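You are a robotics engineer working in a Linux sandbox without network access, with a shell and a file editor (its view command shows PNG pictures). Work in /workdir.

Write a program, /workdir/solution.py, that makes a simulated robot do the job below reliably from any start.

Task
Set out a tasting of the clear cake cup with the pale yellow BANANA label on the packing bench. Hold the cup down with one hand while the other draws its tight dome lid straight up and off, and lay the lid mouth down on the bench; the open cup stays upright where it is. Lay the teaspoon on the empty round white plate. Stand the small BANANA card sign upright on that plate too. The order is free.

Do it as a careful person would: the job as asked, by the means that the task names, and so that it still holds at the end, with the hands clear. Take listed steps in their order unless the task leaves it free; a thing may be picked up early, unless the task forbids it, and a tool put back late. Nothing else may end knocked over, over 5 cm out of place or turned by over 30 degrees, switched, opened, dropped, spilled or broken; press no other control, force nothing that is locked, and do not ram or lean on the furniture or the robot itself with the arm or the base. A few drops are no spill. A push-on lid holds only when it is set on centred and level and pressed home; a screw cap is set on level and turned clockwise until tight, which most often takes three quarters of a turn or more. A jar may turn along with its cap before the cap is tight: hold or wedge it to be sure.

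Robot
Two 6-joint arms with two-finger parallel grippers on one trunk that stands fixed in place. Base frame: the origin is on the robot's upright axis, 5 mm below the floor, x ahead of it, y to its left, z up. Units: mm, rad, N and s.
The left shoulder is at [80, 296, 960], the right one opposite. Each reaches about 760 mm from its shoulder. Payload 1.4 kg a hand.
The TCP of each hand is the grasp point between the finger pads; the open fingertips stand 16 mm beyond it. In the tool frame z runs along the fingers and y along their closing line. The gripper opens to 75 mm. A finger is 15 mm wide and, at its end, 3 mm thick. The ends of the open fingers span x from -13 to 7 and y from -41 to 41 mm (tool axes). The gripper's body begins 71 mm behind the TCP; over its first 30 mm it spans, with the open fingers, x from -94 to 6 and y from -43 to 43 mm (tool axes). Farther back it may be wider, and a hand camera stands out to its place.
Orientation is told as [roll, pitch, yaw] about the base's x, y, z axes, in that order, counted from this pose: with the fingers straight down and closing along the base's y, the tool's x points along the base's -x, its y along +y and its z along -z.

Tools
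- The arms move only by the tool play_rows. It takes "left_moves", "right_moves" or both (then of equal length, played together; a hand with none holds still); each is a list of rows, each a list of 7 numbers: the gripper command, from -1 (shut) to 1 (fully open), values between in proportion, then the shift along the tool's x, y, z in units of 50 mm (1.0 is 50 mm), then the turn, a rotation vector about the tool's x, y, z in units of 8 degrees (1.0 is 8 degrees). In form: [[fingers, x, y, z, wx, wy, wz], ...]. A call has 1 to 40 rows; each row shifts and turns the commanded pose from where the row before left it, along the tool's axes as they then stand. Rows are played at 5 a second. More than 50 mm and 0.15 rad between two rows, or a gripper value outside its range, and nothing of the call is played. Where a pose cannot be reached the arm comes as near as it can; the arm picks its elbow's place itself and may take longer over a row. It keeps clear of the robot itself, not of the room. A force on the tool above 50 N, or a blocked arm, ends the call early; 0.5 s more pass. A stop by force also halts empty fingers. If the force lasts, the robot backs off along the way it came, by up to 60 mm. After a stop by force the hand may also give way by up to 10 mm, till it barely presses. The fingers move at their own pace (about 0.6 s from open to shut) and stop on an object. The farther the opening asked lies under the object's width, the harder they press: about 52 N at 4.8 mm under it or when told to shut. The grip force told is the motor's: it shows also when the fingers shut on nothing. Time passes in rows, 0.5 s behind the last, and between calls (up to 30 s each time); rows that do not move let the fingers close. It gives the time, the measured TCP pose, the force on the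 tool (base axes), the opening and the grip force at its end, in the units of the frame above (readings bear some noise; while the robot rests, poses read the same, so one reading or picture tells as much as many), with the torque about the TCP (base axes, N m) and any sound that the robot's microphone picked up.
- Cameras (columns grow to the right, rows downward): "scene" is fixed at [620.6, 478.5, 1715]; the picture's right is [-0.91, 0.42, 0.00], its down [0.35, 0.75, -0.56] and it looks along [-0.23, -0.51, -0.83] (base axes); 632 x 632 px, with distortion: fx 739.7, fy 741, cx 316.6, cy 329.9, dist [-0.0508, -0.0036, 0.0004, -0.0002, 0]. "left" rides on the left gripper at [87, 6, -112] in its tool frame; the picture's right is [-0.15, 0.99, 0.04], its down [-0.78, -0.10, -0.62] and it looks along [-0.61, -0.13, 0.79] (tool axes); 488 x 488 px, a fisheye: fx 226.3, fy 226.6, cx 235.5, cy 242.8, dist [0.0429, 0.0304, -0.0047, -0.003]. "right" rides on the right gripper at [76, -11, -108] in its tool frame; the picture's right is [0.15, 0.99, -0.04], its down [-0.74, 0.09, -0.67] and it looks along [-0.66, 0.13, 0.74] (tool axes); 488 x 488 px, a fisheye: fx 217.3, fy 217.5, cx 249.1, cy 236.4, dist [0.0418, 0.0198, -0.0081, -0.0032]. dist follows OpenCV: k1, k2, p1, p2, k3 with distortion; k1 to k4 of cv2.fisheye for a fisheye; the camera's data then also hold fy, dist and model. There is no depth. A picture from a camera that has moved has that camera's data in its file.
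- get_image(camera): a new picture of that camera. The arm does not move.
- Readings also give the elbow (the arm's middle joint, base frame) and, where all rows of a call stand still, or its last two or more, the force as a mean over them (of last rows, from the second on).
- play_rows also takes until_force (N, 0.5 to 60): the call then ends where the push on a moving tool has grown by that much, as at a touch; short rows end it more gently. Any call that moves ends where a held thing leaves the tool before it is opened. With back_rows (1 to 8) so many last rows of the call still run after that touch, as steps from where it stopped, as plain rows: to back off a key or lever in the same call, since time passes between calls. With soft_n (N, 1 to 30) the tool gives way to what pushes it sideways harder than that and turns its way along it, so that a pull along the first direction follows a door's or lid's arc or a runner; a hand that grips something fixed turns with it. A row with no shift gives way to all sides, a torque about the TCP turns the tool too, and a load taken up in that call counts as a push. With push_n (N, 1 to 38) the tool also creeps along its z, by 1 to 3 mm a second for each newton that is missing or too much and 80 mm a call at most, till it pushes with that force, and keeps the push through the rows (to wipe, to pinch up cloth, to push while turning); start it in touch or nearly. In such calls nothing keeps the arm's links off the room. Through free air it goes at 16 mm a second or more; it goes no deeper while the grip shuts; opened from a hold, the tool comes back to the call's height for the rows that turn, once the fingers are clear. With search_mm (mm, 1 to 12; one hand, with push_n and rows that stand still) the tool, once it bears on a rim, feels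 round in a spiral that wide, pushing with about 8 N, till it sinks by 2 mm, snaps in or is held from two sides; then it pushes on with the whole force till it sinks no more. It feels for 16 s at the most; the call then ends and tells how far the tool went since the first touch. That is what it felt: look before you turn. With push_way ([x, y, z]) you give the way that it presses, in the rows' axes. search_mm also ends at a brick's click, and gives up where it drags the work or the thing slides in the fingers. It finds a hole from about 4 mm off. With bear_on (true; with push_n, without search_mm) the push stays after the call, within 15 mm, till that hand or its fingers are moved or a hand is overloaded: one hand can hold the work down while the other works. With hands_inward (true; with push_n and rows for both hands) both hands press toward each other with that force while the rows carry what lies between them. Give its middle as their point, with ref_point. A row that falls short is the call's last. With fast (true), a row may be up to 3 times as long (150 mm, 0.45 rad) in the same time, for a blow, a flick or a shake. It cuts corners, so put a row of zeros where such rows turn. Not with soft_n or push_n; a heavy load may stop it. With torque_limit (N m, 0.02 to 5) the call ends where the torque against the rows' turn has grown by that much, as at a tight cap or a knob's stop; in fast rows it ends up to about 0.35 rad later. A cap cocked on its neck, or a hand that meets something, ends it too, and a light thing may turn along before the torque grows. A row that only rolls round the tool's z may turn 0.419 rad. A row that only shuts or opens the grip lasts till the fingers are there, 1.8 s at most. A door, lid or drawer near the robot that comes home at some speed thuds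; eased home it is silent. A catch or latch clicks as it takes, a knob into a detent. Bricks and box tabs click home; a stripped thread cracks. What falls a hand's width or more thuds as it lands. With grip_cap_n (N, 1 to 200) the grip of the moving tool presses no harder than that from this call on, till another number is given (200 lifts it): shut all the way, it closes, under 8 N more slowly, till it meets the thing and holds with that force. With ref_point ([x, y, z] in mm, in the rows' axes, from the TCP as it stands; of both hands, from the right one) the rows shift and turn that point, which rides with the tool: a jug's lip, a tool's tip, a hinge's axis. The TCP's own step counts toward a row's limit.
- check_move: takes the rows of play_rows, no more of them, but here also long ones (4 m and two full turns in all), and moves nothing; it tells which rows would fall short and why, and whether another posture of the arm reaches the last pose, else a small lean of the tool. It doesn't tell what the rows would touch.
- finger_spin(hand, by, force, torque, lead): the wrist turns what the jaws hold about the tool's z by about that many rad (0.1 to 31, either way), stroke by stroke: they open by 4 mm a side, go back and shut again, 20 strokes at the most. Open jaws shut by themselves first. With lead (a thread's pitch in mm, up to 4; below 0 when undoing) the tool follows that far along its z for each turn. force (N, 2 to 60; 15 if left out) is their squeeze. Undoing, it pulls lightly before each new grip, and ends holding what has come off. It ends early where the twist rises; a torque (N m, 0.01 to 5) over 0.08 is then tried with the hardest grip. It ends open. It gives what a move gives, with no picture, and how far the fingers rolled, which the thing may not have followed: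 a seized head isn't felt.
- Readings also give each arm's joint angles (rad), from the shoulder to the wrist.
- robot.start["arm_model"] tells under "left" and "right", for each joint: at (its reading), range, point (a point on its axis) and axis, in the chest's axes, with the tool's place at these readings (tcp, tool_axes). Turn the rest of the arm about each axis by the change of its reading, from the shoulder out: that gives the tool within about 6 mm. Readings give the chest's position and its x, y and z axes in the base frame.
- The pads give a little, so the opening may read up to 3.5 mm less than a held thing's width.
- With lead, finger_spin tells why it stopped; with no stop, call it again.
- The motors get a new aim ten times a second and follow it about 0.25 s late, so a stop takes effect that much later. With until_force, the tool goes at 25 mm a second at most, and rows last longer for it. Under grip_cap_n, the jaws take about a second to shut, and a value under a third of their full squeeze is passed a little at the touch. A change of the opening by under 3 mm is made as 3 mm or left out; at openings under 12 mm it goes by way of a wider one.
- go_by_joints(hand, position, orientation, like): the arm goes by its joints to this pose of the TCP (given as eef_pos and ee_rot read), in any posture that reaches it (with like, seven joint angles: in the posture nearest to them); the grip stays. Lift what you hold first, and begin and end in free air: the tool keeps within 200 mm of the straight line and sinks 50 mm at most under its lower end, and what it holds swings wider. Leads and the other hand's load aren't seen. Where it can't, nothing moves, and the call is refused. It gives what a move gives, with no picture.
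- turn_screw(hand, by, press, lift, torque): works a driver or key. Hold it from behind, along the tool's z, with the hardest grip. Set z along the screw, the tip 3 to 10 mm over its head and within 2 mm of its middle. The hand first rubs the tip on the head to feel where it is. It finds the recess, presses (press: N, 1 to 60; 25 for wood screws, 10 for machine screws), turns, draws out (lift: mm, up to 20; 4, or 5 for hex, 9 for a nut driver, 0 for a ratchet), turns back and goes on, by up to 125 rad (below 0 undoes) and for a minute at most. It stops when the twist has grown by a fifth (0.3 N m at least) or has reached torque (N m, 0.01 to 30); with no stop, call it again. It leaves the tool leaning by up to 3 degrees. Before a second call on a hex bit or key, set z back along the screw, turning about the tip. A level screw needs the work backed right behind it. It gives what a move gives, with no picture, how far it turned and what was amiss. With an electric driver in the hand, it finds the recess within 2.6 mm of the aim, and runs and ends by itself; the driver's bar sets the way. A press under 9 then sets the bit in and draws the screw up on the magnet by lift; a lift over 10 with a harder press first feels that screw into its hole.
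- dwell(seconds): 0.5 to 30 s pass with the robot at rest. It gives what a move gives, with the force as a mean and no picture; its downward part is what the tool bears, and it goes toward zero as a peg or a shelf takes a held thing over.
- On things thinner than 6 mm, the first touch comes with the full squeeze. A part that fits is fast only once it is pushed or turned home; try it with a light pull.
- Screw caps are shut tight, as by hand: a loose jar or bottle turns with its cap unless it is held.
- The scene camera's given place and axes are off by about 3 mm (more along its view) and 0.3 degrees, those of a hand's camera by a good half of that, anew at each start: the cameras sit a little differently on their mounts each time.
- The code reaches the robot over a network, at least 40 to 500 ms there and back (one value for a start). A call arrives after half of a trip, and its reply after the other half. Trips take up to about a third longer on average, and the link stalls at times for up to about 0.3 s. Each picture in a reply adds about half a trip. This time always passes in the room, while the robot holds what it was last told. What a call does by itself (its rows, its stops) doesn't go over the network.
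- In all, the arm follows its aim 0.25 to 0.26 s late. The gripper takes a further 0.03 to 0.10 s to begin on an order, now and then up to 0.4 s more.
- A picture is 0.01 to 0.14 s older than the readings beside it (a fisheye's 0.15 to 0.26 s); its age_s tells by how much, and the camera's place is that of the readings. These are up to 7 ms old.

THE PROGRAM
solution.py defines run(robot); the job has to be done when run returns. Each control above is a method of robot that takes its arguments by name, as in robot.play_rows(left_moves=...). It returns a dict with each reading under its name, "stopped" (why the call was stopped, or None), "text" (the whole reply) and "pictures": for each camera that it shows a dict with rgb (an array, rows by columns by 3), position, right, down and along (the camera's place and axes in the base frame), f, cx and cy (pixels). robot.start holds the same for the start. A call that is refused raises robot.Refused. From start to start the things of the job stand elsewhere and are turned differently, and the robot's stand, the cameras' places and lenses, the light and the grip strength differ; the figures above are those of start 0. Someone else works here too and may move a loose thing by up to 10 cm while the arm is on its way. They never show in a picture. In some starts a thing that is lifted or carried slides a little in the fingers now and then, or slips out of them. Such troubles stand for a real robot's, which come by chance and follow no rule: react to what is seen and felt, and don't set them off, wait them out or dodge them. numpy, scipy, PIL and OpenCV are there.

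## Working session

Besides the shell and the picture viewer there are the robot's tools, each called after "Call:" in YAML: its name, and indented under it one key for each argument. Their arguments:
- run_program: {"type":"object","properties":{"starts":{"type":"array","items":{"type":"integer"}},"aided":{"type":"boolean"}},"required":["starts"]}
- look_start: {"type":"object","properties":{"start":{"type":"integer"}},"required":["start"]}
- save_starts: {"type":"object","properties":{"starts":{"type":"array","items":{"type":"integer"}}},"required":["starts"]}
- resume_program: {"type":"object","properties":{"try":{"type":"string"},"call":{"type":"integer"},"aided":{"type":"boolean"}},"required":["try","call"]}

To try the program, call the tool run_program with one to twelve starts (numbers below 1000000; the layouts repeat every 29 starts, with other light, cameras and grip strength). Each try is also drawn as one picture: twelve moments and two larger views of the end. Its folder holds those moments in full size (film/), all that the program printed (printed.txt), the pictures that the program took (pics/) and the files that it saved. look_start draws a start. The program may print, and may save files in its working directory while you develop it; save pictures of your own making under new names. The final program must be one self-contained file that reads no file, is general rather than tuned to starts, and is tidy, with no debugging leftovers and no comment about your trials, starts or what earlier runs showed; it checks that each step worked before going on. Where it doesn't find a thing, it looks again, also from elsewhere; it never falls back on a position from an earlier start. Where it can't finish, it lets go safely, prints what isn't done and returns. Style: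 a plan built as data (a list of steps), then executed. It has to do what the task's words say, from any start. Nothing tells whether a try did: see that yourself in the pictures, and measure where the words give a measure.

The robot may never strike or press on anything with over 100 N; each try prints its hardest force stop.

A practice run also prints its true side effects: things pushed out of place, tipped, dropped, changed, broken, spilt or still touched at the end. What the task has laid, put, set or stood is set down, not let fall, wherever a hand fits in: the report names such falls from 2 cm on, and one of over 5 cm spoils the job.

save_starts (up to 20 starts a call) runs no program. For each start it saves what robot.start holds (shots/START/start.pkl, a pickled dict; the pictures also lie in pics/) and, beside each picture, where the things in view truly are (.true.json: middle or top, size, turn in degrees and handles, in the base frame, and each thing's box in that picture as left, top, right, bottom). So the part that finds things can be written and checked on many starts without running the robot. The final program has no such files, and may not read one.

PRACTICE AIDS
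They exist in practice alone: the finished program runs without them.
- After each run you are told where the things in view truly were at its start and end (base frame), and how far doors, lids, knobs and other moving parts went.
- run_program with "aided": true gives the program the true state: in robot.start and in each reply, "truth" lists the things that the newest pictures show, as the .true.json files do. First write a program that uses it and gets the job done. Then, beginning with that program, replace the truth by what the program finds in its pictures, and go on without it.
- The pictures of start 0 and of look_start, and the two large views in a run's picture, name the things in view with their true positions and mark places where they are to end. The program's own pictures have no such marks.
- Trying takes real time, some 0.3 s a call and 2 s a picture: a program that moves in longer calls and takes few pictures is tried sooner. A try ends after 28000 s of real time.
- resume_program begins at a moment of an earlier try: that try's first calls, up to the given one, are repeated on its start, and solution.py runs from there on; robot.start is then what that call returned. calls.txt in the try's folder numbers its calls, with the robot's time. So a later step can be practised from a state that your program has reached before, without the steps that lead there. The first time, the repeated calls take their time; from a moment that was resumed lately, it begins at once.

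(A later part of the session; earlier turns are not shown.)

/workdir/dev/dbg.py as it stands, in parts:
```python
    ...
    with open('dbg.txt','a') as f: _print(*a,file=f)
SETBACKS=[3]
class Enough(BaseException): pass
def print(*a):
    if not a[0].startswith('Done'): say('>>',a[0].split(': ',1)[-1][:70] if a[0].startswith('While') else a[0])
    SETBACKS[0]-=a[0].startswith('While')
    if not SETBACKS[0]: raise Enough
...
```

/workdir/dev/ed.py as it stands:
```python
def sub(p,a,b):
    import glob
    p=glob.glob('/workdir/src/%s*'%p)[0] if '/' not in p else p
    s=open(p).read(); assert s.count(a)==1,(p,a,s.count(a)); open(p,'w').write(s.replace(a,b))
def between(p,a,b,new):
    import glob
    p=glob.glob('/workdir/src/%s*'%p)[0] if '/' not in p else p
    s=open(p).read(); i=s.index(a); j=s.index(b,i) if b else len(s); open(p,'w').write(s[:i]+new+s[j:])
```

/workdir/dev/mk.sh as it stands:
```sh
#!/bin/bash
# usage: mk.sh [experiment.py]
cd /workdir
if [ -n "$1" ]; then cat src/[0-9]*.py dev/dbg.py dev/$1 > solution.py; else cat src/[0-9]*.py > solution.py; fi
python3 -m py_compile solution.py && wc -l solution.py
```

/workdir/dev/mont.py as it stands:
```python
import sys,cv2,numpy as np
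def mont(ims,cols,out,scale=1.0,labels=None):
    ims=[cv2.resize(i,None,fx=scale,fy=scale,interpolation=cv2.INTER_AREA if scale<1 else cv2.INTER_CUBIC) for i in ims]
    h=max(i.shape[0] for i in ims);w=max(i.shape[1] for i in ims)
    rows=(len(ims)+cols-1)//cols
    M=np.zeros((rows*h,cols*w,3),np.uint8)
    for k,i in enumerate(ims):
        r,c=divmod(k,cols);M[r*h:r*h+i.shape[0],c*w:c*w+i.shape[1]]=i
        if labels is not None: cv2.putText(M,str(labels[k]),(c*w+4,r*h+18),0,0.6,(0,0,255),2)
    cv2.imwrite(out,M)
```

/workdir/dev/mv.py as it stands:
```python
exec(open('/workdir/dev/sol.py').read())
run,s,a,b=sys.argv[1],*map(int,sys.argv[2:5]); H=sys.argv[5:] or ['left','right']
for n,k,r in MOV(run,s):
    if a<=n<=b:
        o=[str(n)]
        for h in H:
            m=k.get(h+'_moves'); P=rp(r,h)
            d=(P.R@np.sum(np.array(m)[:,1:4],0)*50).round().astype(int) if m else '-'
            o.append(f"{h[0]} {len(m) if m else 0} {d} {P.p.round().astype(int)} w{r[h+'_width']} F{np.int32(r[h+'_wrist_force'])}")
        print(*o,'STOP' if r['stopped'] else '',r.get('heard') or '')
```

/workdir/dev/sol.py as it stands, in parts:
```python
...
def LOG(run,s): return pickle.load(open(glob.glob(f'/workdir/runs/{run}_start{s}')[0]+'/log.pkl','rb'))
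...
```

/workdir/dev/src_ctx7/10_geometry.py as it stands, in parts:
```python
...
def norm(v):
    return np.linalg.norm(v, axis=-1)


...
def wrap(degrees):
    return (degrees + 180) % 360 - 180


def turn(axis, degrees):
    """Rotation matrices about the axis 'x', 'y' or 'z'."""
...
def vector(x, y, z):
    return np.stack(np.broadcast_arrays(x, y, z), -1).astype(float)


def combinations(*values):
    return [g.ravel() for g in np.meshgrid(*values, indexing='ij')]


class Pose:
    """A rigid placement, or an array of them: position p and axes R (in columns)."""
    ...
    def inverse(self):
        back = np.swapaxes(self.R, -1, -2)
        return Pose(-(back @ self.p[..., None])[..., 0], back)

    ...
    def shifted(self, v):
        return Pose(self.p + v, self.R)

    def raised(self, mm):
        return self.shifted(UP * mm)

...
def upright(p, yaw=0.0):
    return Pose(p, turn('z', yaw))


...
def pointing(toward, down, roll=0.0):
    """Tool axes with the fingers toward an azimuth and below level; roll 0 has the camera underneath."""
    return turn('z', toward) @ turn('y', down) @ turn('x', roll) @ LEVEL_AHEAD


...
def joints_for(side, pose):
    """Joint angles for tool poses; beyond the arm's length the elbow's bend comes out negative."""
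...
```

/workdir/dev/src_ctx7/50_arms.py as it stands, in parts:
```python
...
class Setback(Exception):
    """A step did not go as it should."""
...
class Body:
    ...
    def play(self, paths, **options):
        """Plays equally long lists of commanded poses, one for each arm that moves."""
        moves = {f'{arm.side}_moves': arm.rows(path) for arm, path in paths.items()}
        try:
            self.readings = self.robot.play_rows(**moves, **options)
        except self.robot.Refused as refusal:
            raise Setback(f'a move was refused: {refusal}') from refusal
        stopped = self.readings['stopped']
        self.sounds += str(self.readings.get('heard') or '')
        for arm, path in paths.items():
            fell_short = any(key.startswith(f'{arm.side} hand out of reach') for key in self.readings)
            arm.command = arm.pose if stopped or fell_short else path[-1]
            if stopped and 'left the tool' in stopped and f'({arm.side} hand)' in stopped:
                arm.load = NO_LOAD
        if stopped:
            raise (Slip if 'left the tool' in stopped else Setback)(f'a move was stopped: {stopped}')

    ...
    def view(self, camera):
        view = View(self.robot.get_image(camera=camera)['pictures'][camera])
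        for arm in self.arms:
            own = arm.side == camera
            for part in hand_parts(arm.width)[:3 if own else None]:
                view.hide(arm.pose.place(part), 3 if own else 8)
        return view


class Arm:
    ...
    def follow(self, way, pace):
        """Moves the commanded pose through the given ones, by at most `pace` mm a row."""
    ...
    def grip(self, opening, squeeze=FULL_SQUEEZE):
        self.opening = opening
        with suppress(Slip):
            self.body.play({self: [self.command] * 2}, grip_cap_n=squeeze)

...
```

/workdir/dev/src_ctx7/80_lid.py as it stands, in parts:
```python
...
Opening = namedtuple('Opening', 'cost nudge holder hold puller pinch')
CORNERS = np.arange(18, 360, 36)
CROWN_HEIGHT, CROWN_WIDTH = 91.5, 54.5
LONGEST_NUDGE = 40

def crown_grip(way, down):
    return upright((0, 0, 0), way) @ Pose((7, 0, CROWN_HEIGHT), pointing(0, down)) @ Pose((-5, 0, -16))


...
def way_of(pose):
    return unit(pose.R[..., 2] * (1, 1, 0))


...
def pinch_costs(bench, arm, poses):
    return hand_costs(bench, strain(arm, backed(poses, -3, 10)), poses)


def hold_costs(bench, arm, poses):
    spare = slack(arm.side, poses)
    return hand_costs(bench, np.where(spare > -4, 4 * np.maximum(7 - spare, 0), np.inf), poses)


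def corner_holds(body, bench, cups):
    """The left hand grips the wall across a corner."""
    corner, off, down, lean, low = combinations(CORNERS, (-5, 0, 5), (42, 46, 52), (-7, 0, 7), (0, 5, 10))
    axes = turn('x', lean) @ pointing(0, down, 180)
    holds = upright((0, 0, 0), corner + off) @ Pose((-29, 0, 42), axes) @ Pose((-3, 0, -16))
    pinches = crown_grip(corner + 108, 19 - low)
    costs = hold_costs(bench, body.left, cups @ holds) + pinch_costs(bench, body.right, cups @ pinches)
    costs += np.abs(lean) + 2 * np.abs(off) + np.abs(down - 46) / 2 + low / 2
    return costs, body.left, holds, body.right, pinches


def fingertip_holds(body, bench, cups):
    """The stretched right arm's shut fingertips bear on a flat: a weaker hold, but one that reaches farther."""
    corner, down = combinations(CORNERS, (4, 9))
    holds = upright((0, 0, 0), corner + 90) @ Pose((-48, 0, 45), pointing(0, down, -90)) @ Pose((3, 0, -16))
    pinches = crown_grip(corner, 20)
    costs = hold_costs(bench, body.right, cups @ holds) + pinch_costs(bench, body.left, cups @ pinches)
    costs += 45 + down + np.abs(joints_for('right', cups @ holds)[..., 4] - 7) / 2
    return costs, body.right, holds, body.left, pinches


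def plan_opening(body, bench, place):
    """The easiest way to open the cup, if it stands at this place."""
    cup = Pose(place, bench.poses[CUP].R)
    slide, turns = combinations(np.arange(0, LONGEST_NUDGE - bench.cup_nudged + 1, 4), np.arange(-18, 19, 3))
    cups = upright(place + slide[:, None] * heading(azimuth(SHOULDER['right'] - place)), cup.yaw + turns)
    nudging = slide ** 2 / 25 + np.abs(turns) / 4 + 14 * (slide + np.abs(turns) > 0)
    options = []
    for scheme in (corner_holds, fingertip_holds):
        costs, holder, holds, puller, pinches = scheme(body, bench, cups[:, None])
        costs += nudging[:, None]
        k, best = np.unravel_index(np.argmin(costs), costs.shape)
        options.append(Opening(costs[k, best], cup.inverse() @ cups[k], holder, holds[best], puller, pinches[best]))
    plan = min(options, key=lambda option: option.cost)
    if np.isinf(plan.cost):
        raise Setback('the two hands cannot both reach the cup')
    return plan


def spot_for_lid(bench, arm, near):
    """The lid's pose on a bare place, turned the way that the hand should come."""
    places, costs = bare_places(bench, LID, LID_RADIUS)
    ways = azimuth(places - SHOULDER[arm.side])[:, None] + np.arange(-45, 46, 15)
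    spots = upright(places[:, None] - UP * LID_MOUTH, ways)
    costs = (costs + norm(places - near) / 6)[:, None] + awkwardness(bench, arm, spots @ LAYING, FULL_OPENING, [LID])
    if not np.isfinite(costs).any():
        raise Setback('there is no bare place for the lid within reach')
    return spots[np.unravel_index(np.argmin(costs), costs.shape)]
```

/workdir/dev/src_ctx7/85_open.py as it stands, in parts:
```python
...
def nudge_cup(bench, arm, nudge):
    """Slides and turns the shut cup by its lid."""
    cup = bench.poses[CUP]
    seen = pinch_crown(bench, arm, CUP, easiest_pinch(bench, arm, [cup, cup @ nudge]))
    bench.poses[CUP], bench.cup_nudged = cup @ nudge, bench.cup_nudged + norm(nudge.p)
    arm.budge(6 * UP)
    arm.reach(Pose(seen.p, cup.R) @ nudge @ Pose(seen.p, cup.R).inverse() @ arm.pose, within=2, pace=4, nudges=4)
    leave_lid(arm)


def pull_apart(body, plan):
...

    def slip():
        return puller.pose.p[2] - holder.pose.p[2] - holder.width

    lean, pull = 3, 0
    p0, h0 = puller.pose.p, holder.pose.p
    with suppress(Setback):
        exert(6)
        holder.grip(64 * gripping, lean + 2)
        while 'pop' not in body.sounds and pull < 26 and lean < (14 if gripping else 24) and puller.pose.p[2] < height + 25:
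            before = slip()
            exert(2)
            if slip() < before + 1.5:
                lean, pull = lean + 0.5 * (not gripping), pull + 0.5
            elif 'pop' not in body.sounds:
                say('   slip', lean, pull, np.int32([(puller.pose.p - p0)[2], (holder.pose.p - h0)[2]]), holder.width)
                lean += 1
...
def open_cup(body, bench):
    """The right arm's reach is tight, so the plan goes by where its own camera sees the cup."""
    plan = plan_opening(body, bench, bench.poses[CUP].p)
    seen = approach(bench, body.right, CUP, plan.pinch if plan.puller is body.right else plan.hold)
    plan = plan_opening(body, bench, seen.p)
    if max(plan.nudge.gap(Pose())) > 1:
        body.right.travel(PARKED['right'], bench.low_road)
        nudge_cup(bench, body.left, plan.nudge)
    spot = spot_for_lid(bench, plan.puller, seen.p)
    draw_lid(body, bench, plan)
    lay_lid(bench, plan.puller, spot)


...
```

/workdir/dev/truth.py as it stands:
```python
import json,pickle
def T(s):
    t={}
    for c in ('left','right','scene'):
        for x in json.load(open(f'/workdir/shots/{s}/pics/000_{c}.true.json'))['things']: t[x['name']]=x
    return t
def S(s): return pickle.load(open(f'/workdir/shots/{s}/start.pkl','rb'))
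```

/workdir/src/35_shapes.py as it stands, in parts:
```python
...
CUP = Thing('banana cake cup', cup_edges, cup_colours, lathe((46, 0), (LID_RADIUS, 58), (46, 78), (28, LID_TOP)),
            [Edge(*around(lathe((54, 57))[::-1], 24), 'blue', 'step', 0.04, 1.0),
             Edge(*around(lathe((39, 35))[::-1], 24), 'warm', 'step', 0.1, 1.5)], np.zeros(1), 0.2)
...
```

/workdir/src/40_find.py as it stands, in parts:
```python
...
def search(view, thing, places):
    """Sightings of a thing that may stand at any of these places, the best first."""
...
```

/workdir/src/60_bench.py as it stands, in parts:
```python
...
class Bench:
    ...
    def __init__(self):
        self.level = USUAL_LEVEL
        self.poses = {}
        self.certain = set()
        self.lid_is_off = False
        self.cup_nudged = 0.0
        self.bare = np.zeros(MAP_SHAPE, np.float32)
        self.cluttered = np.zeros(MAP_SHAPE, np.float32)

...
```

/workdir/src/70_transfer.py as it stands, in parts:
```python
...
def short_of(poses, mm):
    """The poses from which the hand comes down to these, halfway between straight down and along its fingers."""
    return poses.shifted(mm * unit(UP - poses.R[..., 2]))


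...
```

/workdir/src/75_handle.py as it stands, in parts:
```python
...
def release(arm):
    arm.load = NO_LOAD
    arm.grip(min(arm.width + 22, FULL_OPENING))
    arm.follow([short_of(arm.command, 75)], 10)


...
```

```bash
cd /workdir && cat > dev/tl.py <<'E'
exec(open('/workdir/dev/sol.py').read())
N=eval(sys.argv[3]); last=None
for e in LOG(sys.argv[1],int(sys.argv[2])):
    x=e['truth'].get(N)
    if x is None: continue
    c=np.r_[x['centre'],x['yaw'],x['tilt']]
    if last is None or np.abs(c-last).max()>2.5: print(e['n'],e['tag'],e['cam'],np.int32(c)); last=c
E
python3 dev/tl.py 045 101 NP; python3 dev/mv.py 045 101 176 201 right | cut -c1-100
```

```text
5 survey scene [591  19 913  95   0]
46 set_down left [592  27 913  93   0]
51 survey scene [581  37 913  95   0]
176 r 7 [ 0  0 55] [ 556 -252 1003] w2.1 F[-8  0 -4]  
177 r 15 [109 218  33] [578   8 991] w2.1 F[0 0 1]  
178 r 1 [ 1  2 -5] [579   9 988] w2.1 F[0 0 0]  
179 r 1 [ 1  1 -2] [580   9 981] w2.1 F[-10  -5  -2]  
180 r 1 [0 1 3] [582  11 983] w2.1 F[1 0 0]  
181 r 1 [-2 -1  1] [580  11 979] w2.1 F[-2 -1 -1]  
182 r 1 [ 0 -1  5] [580  11 980] w2.1 F[ 0  0 -1]  
183 r 1 [ 0 -1  4] [580  11 986] w2.1 F[3 1 0]  
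185 r 2 [  0   4 -15] [579  16 970] w2.1 F[12  7  2]  
187 r 1 [ 1  1 -4] [579  16 968] w2.1 F[5 3 1]  
188 r 1 [ 0  0 -2] [580  15 968] w2.1 F[1 0 0]  
189 r 1 [ 0  1 -2] [580  16 968] w2.1 F[5 2 1]  
190 r 1 [ 0  0 -2] [580  16 967] w2.1 F[9 4 2]  
191 r 1 [ 0  0 -2] [580  17 966] w2.1 F[-3 -1 -1]  
192 r 2 [ 0 -1 -3] [579  16 961] w2.1 F[3 0 2]  
193 r 2 [ 0  0 -3] [580  16 958] w2.1 F[0 1 1]  
194 r 2 [ 0  0 -3] [582  18 956] w2.1 F[4 3 2]  
195 r 2 [-1 -1 -4] [582  18 953] w2.1 F[8 5 3]  
196 r 2 [-1 -1 -4] [582  18 954] w2.1 F[7 3 3]  
197 r 2 [-1 -1 -4] [582  17 954] w2.1 F[10  6  6]  
199 r 2 [0 0 0] [578  15 946] w24.1 F[8 5 1]  
200 r 8 [-24 -11  70] [ 555    3 1004] w24.1 F[7 3 2]  
201 r 0 - [ 555    3 1004] w24.1 F[ 3  1 -1]  
```

```bash
cd /workdir && cat > /tmp/e.py <<'E'
exec(open('/workdir/dev/ed.py').read())
sub('75',"    arm.follow([short_of(arm.command, 75)], 10)","    arm.follow([arm.command.raised(20), short_of(arm.command, 55).raised(20)], 10)")
sub('80',"LONGEST_NUDGE = 40","SHOVE = 25  # how far the holding hand pushes the cup as the lid lets go")
between('80',"def corner_holds","def spot_for_lid",'''def corner_holds(body, bench, cups):
    """The left hand grips the wall across a corner."""
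    off, down, lean = combinations((-5, 0, 5), (42, 46, 52), (-7, 0, 7))
    axes, low = turn('x', lean) @ pointing(0, down, 180), np.array([0, 5, 10])
    holds = upright((0, 0, 0), CORNERS[:, None] + off) @ Pose((-29, 0, 42), axes) @ Pose((-3, 0, -16))
    pinches = crown_grip(CORNERS[:, None] + 108, 19 - low)
    holding = hold_costs(bench, body.left, cups @ holds) + np.abs(lean) + 2 * np.abs(off) + np.abs(down - 46) / 2
    pinching = pinch_costs(bench, body.right, cups @ pinches) + low / 2
    return body.left, holds, holding, body.right, pinches, pinching


def fingertip_holds(body, bench, cups):
    """The stretched right arm's shut fingertips bear on a flat: a weaker hold, but one that reaches farther."""
    down = np.array([4, 9])
    holds = upright((0, 0, 0), CORNERS[:, None] + 90) @ Pose((-48, 0, 45), pointing(0, down, -90)) @ Pose((3, 0, -16))
    pinches = crown_grip(CORNERS[:, None], 20)
    wrist_yaw = joints_for('right', cups @ holds)[..., 4]
    holding = hold_costs(bench, body.right, cups @ holds) + 45 + down + np.abs(wrist_yaw - 7) / 2
    return body.right, holds, holding, body.left, pinches, pinch_costs(bench, body.left, cups @ pinches)


def plan_opening(body, bench, place):
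    """The easiest way to open the cup, if it stands at this place, that keeps it near where it first stood."""
    cup, noted = Pose(place, bench.poses[CUP].R), bench.poses[CUP]
    home = (bench.cup_home or noted).shifted(place - noted.p)
    x, y, turns = combinations(np.arange(-32, 17, 8), np.arange(-32, 33, 8), np.arange(-18, 19, 3))
    cups, slide = upright(place + vector(x, y, 0), cup.yaw + turns), np.hypot(x, y)

    def straying(places):
        return np.maximum(norm(places - home.p) - 25, 0) ** 2 / 5

    nudging = 14 * (slide + np.abs(turns) > 0) + slide / 2 + np.abs(turns) / 4
    nudging += straying(cups.p) + np.maximum(np.abs(wrap(cups.yaw - home.yaw)) - 15, 0) ** 2 / 2
    options = []
    for scheme in (corner_holds, fingertip_holds):
        holder, holds, holding, puller, pinches, pinching = scheme(body, bench, cups[:, None, None])
        holding += straying(cups.p[:, None, None] + SHOVE * way_of(cups[:, None, None] @ holds))
        costs = holding.min(2) + pinching.min(2) + nudging[:, None]
        k, corner = np.unravel_index(np.argmin(costs), costs.shape)
        options.append(Opening(costs[k, corner], cup.inverse() @ cups[k], holder, holds[corner, np.argmin(holding[k, corner])],
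                               puller, pinches[corner, np.argmin(pinching[k, corner])]))
    plan = min(options, key=lambda option: option.cost)
    if np.isinf(plan.cost):
        raise Setback('the two hands cannot both reach the cup')
    return plan


''')
sub('60',"        self.cup_nudged = 0.0\n","        self.cup_home = None\n")
sub('85',"    bench.poses[CUP], bench.cup_nudged = cup @ nudge, bench.cup_nudged + norm(nudge.p)\n","    bench.poses[CUP] = cup @ nudge\n")
sub('85',"    plan = plan_opening(body, bench, seen.p)\n","    plan, bench.cup_home = plan_opening(body, bench, seen.p), bench.cup_home or bench.poses[CUP]\n")
sub('85','''    def slip():
''','''    def clasp():
        if gripping:
            holder.grip(64, lean + 2)
            holder.opening = max(holder.width - 3.5, 64)

    def slip():
''')
s=open('/workdir/src/85_open.py').read().replace("holder.grip(64 * gripping, lean + 2)","clasp()"); open('/workdir/src/85_open.py','w').write(s)
E
python3 /tmp/e.py; cat dev/j1.py
```

```text
import sys; sys.path.insert(0,'dev')
from sol import *
from types import SimpleNamespace as N
b=N(left=N(side='left'),right=N(side='right'))
dn=lambda p:-np.degrees(np.arcsin(p.R[2,2]))
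for s in sorted(range(29),key=lambda s:norm((tpose(TR(s),NC).p-SHOULDER['right'])[:2])):
    t=TR(s); bench=Bench(); bench.level=tpose(t,NP).p[2]; c=tpose(t,NC); bench.poses={CUP:c,PLATE:tpose(t,NP)}
    t0=time.time(); plan=plan_opening(b,bench,c.p); t0=time.time()-t0; h=(c@plan.nudge)@plan.hold; p=(c@plan.nudge)@plan.pinch
    print(s,'d%.0f'%norm((c.p-SHOULDER['right'])[:2]),plan.holder.side[0],'%.0f'%plan.cost,'s%.0f t%.0f'%(norm((c@plan.nudge).p-c.p),wrap((c@plan.nudge).yaw-c.yaw)),'h%.0f/%.0f p%.0f/%.0f'%(azimuth(way_of(h)),dn(h),azimuth(way_of(p)),dn(p)),'sl%.0f,%.0f'%(slack(plan.holder.side,h),slack(plan.puller.side,p)))
print(t0)
```

```bash
cd /workdir && python3 dev/mv.py 045 102 148 174 | cut -c1-150; python3 dev/tl.py 045 102 NC
```

```text
148 l 5 [ 14 -24 -32] [526 311 976] w75.1 F[1 1 1] r 0 - [ 560  250 1002] w54.0 F[3 4 2]  
149 l 1 [-1 -2 -6] [524 308 968] w75.1 F[-3 -1  0] r 0 - [ 560  250 1002] w54.0 F[4 4 2]  
151 l 3 [ 10 -20  -4] [534 293 963] w75.1 F[-1  0  1] r 0 - [ 561  248 1002] w54.0 F[3 4 1]  
152 l 1 [ 0 -3  1] [534 290 963] w75.1 F[4 3 0] r 0 - [ 561  248 1002] w54.0 F[3 5 2]  
153 l 1 [ 0 -1  1] [534 290 963] w75.1 F[-3  0  0] r 0 - [ 562  248 1002] w54.0 F[3 3 2]  
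154 l 1 [ 0 -1  1] [534 290 963] w75.1 F[4 3 0] r 0 - [ 562  248 1002] w54.0 F[3 3 2]  
155 l 1 [ 0 -1  1] [534 289 962] w75.1 F[0 2 0] r 0 - [ 562  248 1002] w54.0 F[3 2 2]  
156 l 6 [ 1 -3  1] [535 289 962] w75.1 F[2 4 0] r 6 [-18  19   4] [ 559  250 1003] w54.0 F[6 3 2]  
157 l 2 [0 0 0] [535 295 958] w65.1 F[-1  0  0] r 0 - [ 564  246 1003] w54.0 F[2 2 0] STOP 
158 l 2 [ -2 -16  14] [536 291 963] w65.1 F[ 0  2 -1] r 2 [0 0 0] [ 565  245 1004] w54.0 F[1 1 0]  
159 l 2 [ 0  0 -1] [536 291 963] w65.1 F[0 2 0] r 2 [0 1 7] [ 565  244 1004] w54.0 F[10 11  0]  
160 l 2 [ 0  0 -1] [536 290 963] w65.1 F[2 3 0] r 2 [0 1 7] [ 564  245 1004] w54.0 F[-6 -7 -1]  
161 l 2 [ 0  0 -1] [536 290 963] w65.1 F[0 2 0] r 2 [0 1 7] [ 564  245 1005] w54.0 F[7 8 0]  
162 l 2 [ 0  0 -1] [536 290 963] w65.1 F[0 2 0] r 2 [0 1 7] [ 565  245 1005] w54.0 F[5 5 0]  
163 l 2 [ 0  0 -1] [536 290 964] w65.1 F[ 0  0 -1] r 2 [0 1 7] [ 565  245 1005] w54.0 F[9 9 0]  
164 l 2 [ 0  0 -1] [536 290 964] w65.1 F[0 1 0] r 2 [0 1 7] [ 565  245 1006] w54.0 F[ 7  7 -1]  
165 l 2 [ 0  0 -1] [536 290 964] w65.1 F[-1  0  0] r 2 [0 1 7] [ 564  245 1011] w54.0 F[2 2 0]  
166 l 2 [0 0 0] [536 290 964] w65.1 F[ 0  1 -1] r 0 - [ 564  245 1011] w54.0 F[ 0  0 -1]  
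167 l 2 [-1 -2  1] [536 290 964] w65.1 F[-2  1  0] r 2 [-7  8  1] [ 564  246 1011] w54.0 F[ 0 -2 -2]  
168 l 2 [ 0  0 -1] [537 290 964] w65.1 F[-1  1  0] r 2 [0 1 7] [ 563  246 1014] w54.0 F[-7 -9 -3]  
169 l 2 [0 0 0] [534 290 963] w64.4 F[0 3 0] r 0 - [ 566  246 1020] w54.0 F[-5 -8 -3]  
170 l 2 [-1 -2  1] [534 290 963] w64.4 F[ 1  4 -1] r 2 [-7  8  1] [ 567  246 1039] w54.0 F[-2 -6 -1]  
171 l 2 [0 0 0] [534 290 963] w64.4 F[0 3 0] r 0 - [ 567  246 1039] w54.0 F[-2 -5 -1]  
172 l 12 [-2 14  6] [527 289 968] w64.4 F[ 0 -2 -2] r 12 [ 27 -44 -58] [ 576  231 1004] w54.0 F[-5 -5 -1]  
173 l 2 [0 0 0] [528 289 968] w75.1 F[2 1 0] r 0 - [ 576  231 1004] w54.0 F[-6 -4 -1]  
174 l 9 [-31  62  70] [ 495  352 1040] w75.1 F[-6 -5 -3] r 0 - [ 576  231 1004] w54.0 F[-6 -7 -1]  
5 survey scene [560 266 938 -67   0]
116 approach left [548 257 938 -63   0]
147 approach left [552 257 938 -64   0]
175 pull_apart left [568 236 939 -67   2]
218 approach left [571 234 938 -69   0]
253 pull_apart left [574 209 938 -68   0]
```

```bash
cd /workdir && cat > /tmp/e.py <<'E'
exec(open('/workdir/dev/ed.py').read())
sub('50','''        for arm, path in paths.items():
            fell_short = any(key.startswith(f'{arm.side} hand out of reach') for key in self.readings)
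            arm.command = arm.pose if stopped or fell_short else path[-1]
''','''        for arm in self.arms:
            fell_short = any(key.startswith(f'{arm.side} hand out of reach') for key in self.readings)
            arm.command = arm.pose if stopped or fell_short else paths.get(arm, [arm.command])[-1]
''')
E
python3 /tmp/e.py; sed -i "s/'s%.0f t%.0f'%(norm((c@plan.nudge).p-c.p),/'s%s t%.0f'%(np.int32(((c@plan.nudge).p-c.p).round())[:2],/" dev/j1.py; python3 dev/j1.py | paste - -
```

```text
7 d634 l 0 s[0 0] t0 h-79/46 p29/19 sl18,56	22 d637 l 0 s[0 0] t0 h-78/46 p30/19 sl15,56
27 d641 l 7 s[0 0] t0 h-87/46 p14/19 sl14,45	10 d649 l 0 s[0 0] t0 h-81/46 p27/19 sl21,51
21 d650 l 0 s[0 0] t0 h-84/46 p24/19 sl19,47	28 d666 l 0 s[0 0] t0 h-77/46 p31/19 sl10,48
17 d682 l 10 s[0 0] t0 h-85/46 p16/14 sl8,27	8 d693 l 0 s[0 0] t0 h-73/46 p35/19 sl20,30
0 d694 l 0 s[0 0] t0 h-61/46 p47/19 sl7,33	11 d701 l 10 s[0 0] t0 h-80/46 p21/14 sl13,27
5 d712 l 12 s[0 0] t0 h-67/46 p46/14 sl10,33	2 d725 l 18 s[0 0] t0 h-80/46 p21/9 sl7,19
4 d726 l 9 s[0 0] t0 h-79/46 p29/9 sl8,20	12 d727 l 6 s[0 0] t0 h-80/46 p28/9 sl7,24
26 d737 l 12 s[0 0] t0 h-74/46 p34/9 sl16,19	23 d740 l 5 s[0 0] t0 h-54/46 p54/9 sl9,24
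19 d748 l 29 s[-8  0] t-12 h-65/46 p43/9 sl7,21	24 d752 l 28 s[-16   0] t0 h-70/46 p38/9 sl15,24
15 d755 l 35 s[-24   0] t6 h-61/46 p47/9 sl13,22	6 d758 l 36 s[-24   0] t6 h-63/46 p45/9 sl10,21
13 d760 l 38 s[-24   0] t15 h-60/46 p48/9 sl13,21	18 d766 l 49 s[-24  -8] t9 h-58/46 p50/9 sl8,18
1 d770 r 56 s[0 0] t0 h50/4 p-40/20 sl27,37	3 d785 r 56 s[0 0] t0 h50/4 p-40/20 sl28,33
20 d797 r 49 s[0 0] t0 h59/4 p-31/20 sl27,44	25 d806 r 57 s[0 0] t0 h39/4 p-51/20 sl28,34
16 d839 r 69 s[0 0] t15 h53/4 p-37/20 sl7,42	9 d839 r 71 s[0 0] t-15 h56/4 p-34/20 sl6,43
14 d861 r 76 s[-16 -16] t3 h57/4 p-33/20 sl7,42	0.5419270992279053
```

```bash
cd /workdir && bash dev/mk.sh none.py && cat > dev/r.py <<'E'
import sys,glob,re
run=sys.argv[1] if len(sys.argv)>1 else sorted(glob.glob('/workdir/runs/*'))[-1].split('/')[-1][:3]
for d in sorted(glob.glob(f'/workdir/runs/{run}_*')):
    s=int(d.split('start')[-1]); o=[]; c0=None
    for l in open(d+'/dbg.txt'):
        l=l.rstrip(); m=re.search(r'cup \[ *(\d+) +(\d+) +\d+\] y(\S+) t(\d+)',l)
        if m:
            c=[int(x) for x in m.groups()]; c0=c0 or c; cup='(%d,%d)'%(c[0]-c0[0],c[1]-c0[1])+(' t%d'%c[3] if c[3]>3 else '')
        else: cup=''
        w=l.split()
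        if l.startswith('survey'):
            for p in l.split(' ',2)[-1].split('; '):
                n=[int(x) for x in re.findall(r'-?\d+',p)]
                if len(n)>1 and (max(map(abs,n[:2]))>18 or (len(n)>2 and abs(n[2])>8)): o.append('S%s{%s}'%(w[1],p))
        elif l.startswith('take'): o.append('T%s %s %s c%s d%s'%(w[1],w[2][-5:],w[3][0],w[5],w[7]))
        elif l.startswith('  release'): o.append('rel w%s %s'%(w[2],w[-1]))
        elif l.startswith('open'): o.append('O%s %s c%s %s %s %s'%(w[1],w[2][0],w[4],w[5],w[6],cup))
        elif l.startswith('   end'): o.append('L%s P%s w%s'%(w[1],w[2],l.split(']')[-1]))
        elif l.startswith('   slip'): o.append('slip')
        elif l.startswith('  after'): o.append(cup)
        elif l.startswith('>>'): o.append(l[:60])
        elif l.startswith('   !'): o.append('!'+w[1]+' '+w[-1])
        elif l.startswith('     '): o.append('?%s%s'%(w[-2][-5:],w[-1])) if float(w[-1])<0.3 else 0
        elif l.startswith('END'): o.append('END '+cup+' '+','.join(re.findall(r' t(\d+)',l)))
        elif l.startswith('ENOUGH'): o.append(l)
    print('%d[%d]:'%(s,s%29),'; '.join(o))
E
sed -i 's/SETBACKS=\[3\]/SETBACKS=[6]/' dev/dbg.py; bash dev/mk.sh none.py
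```

```text
1598 solution.py
1598 solution.py
```

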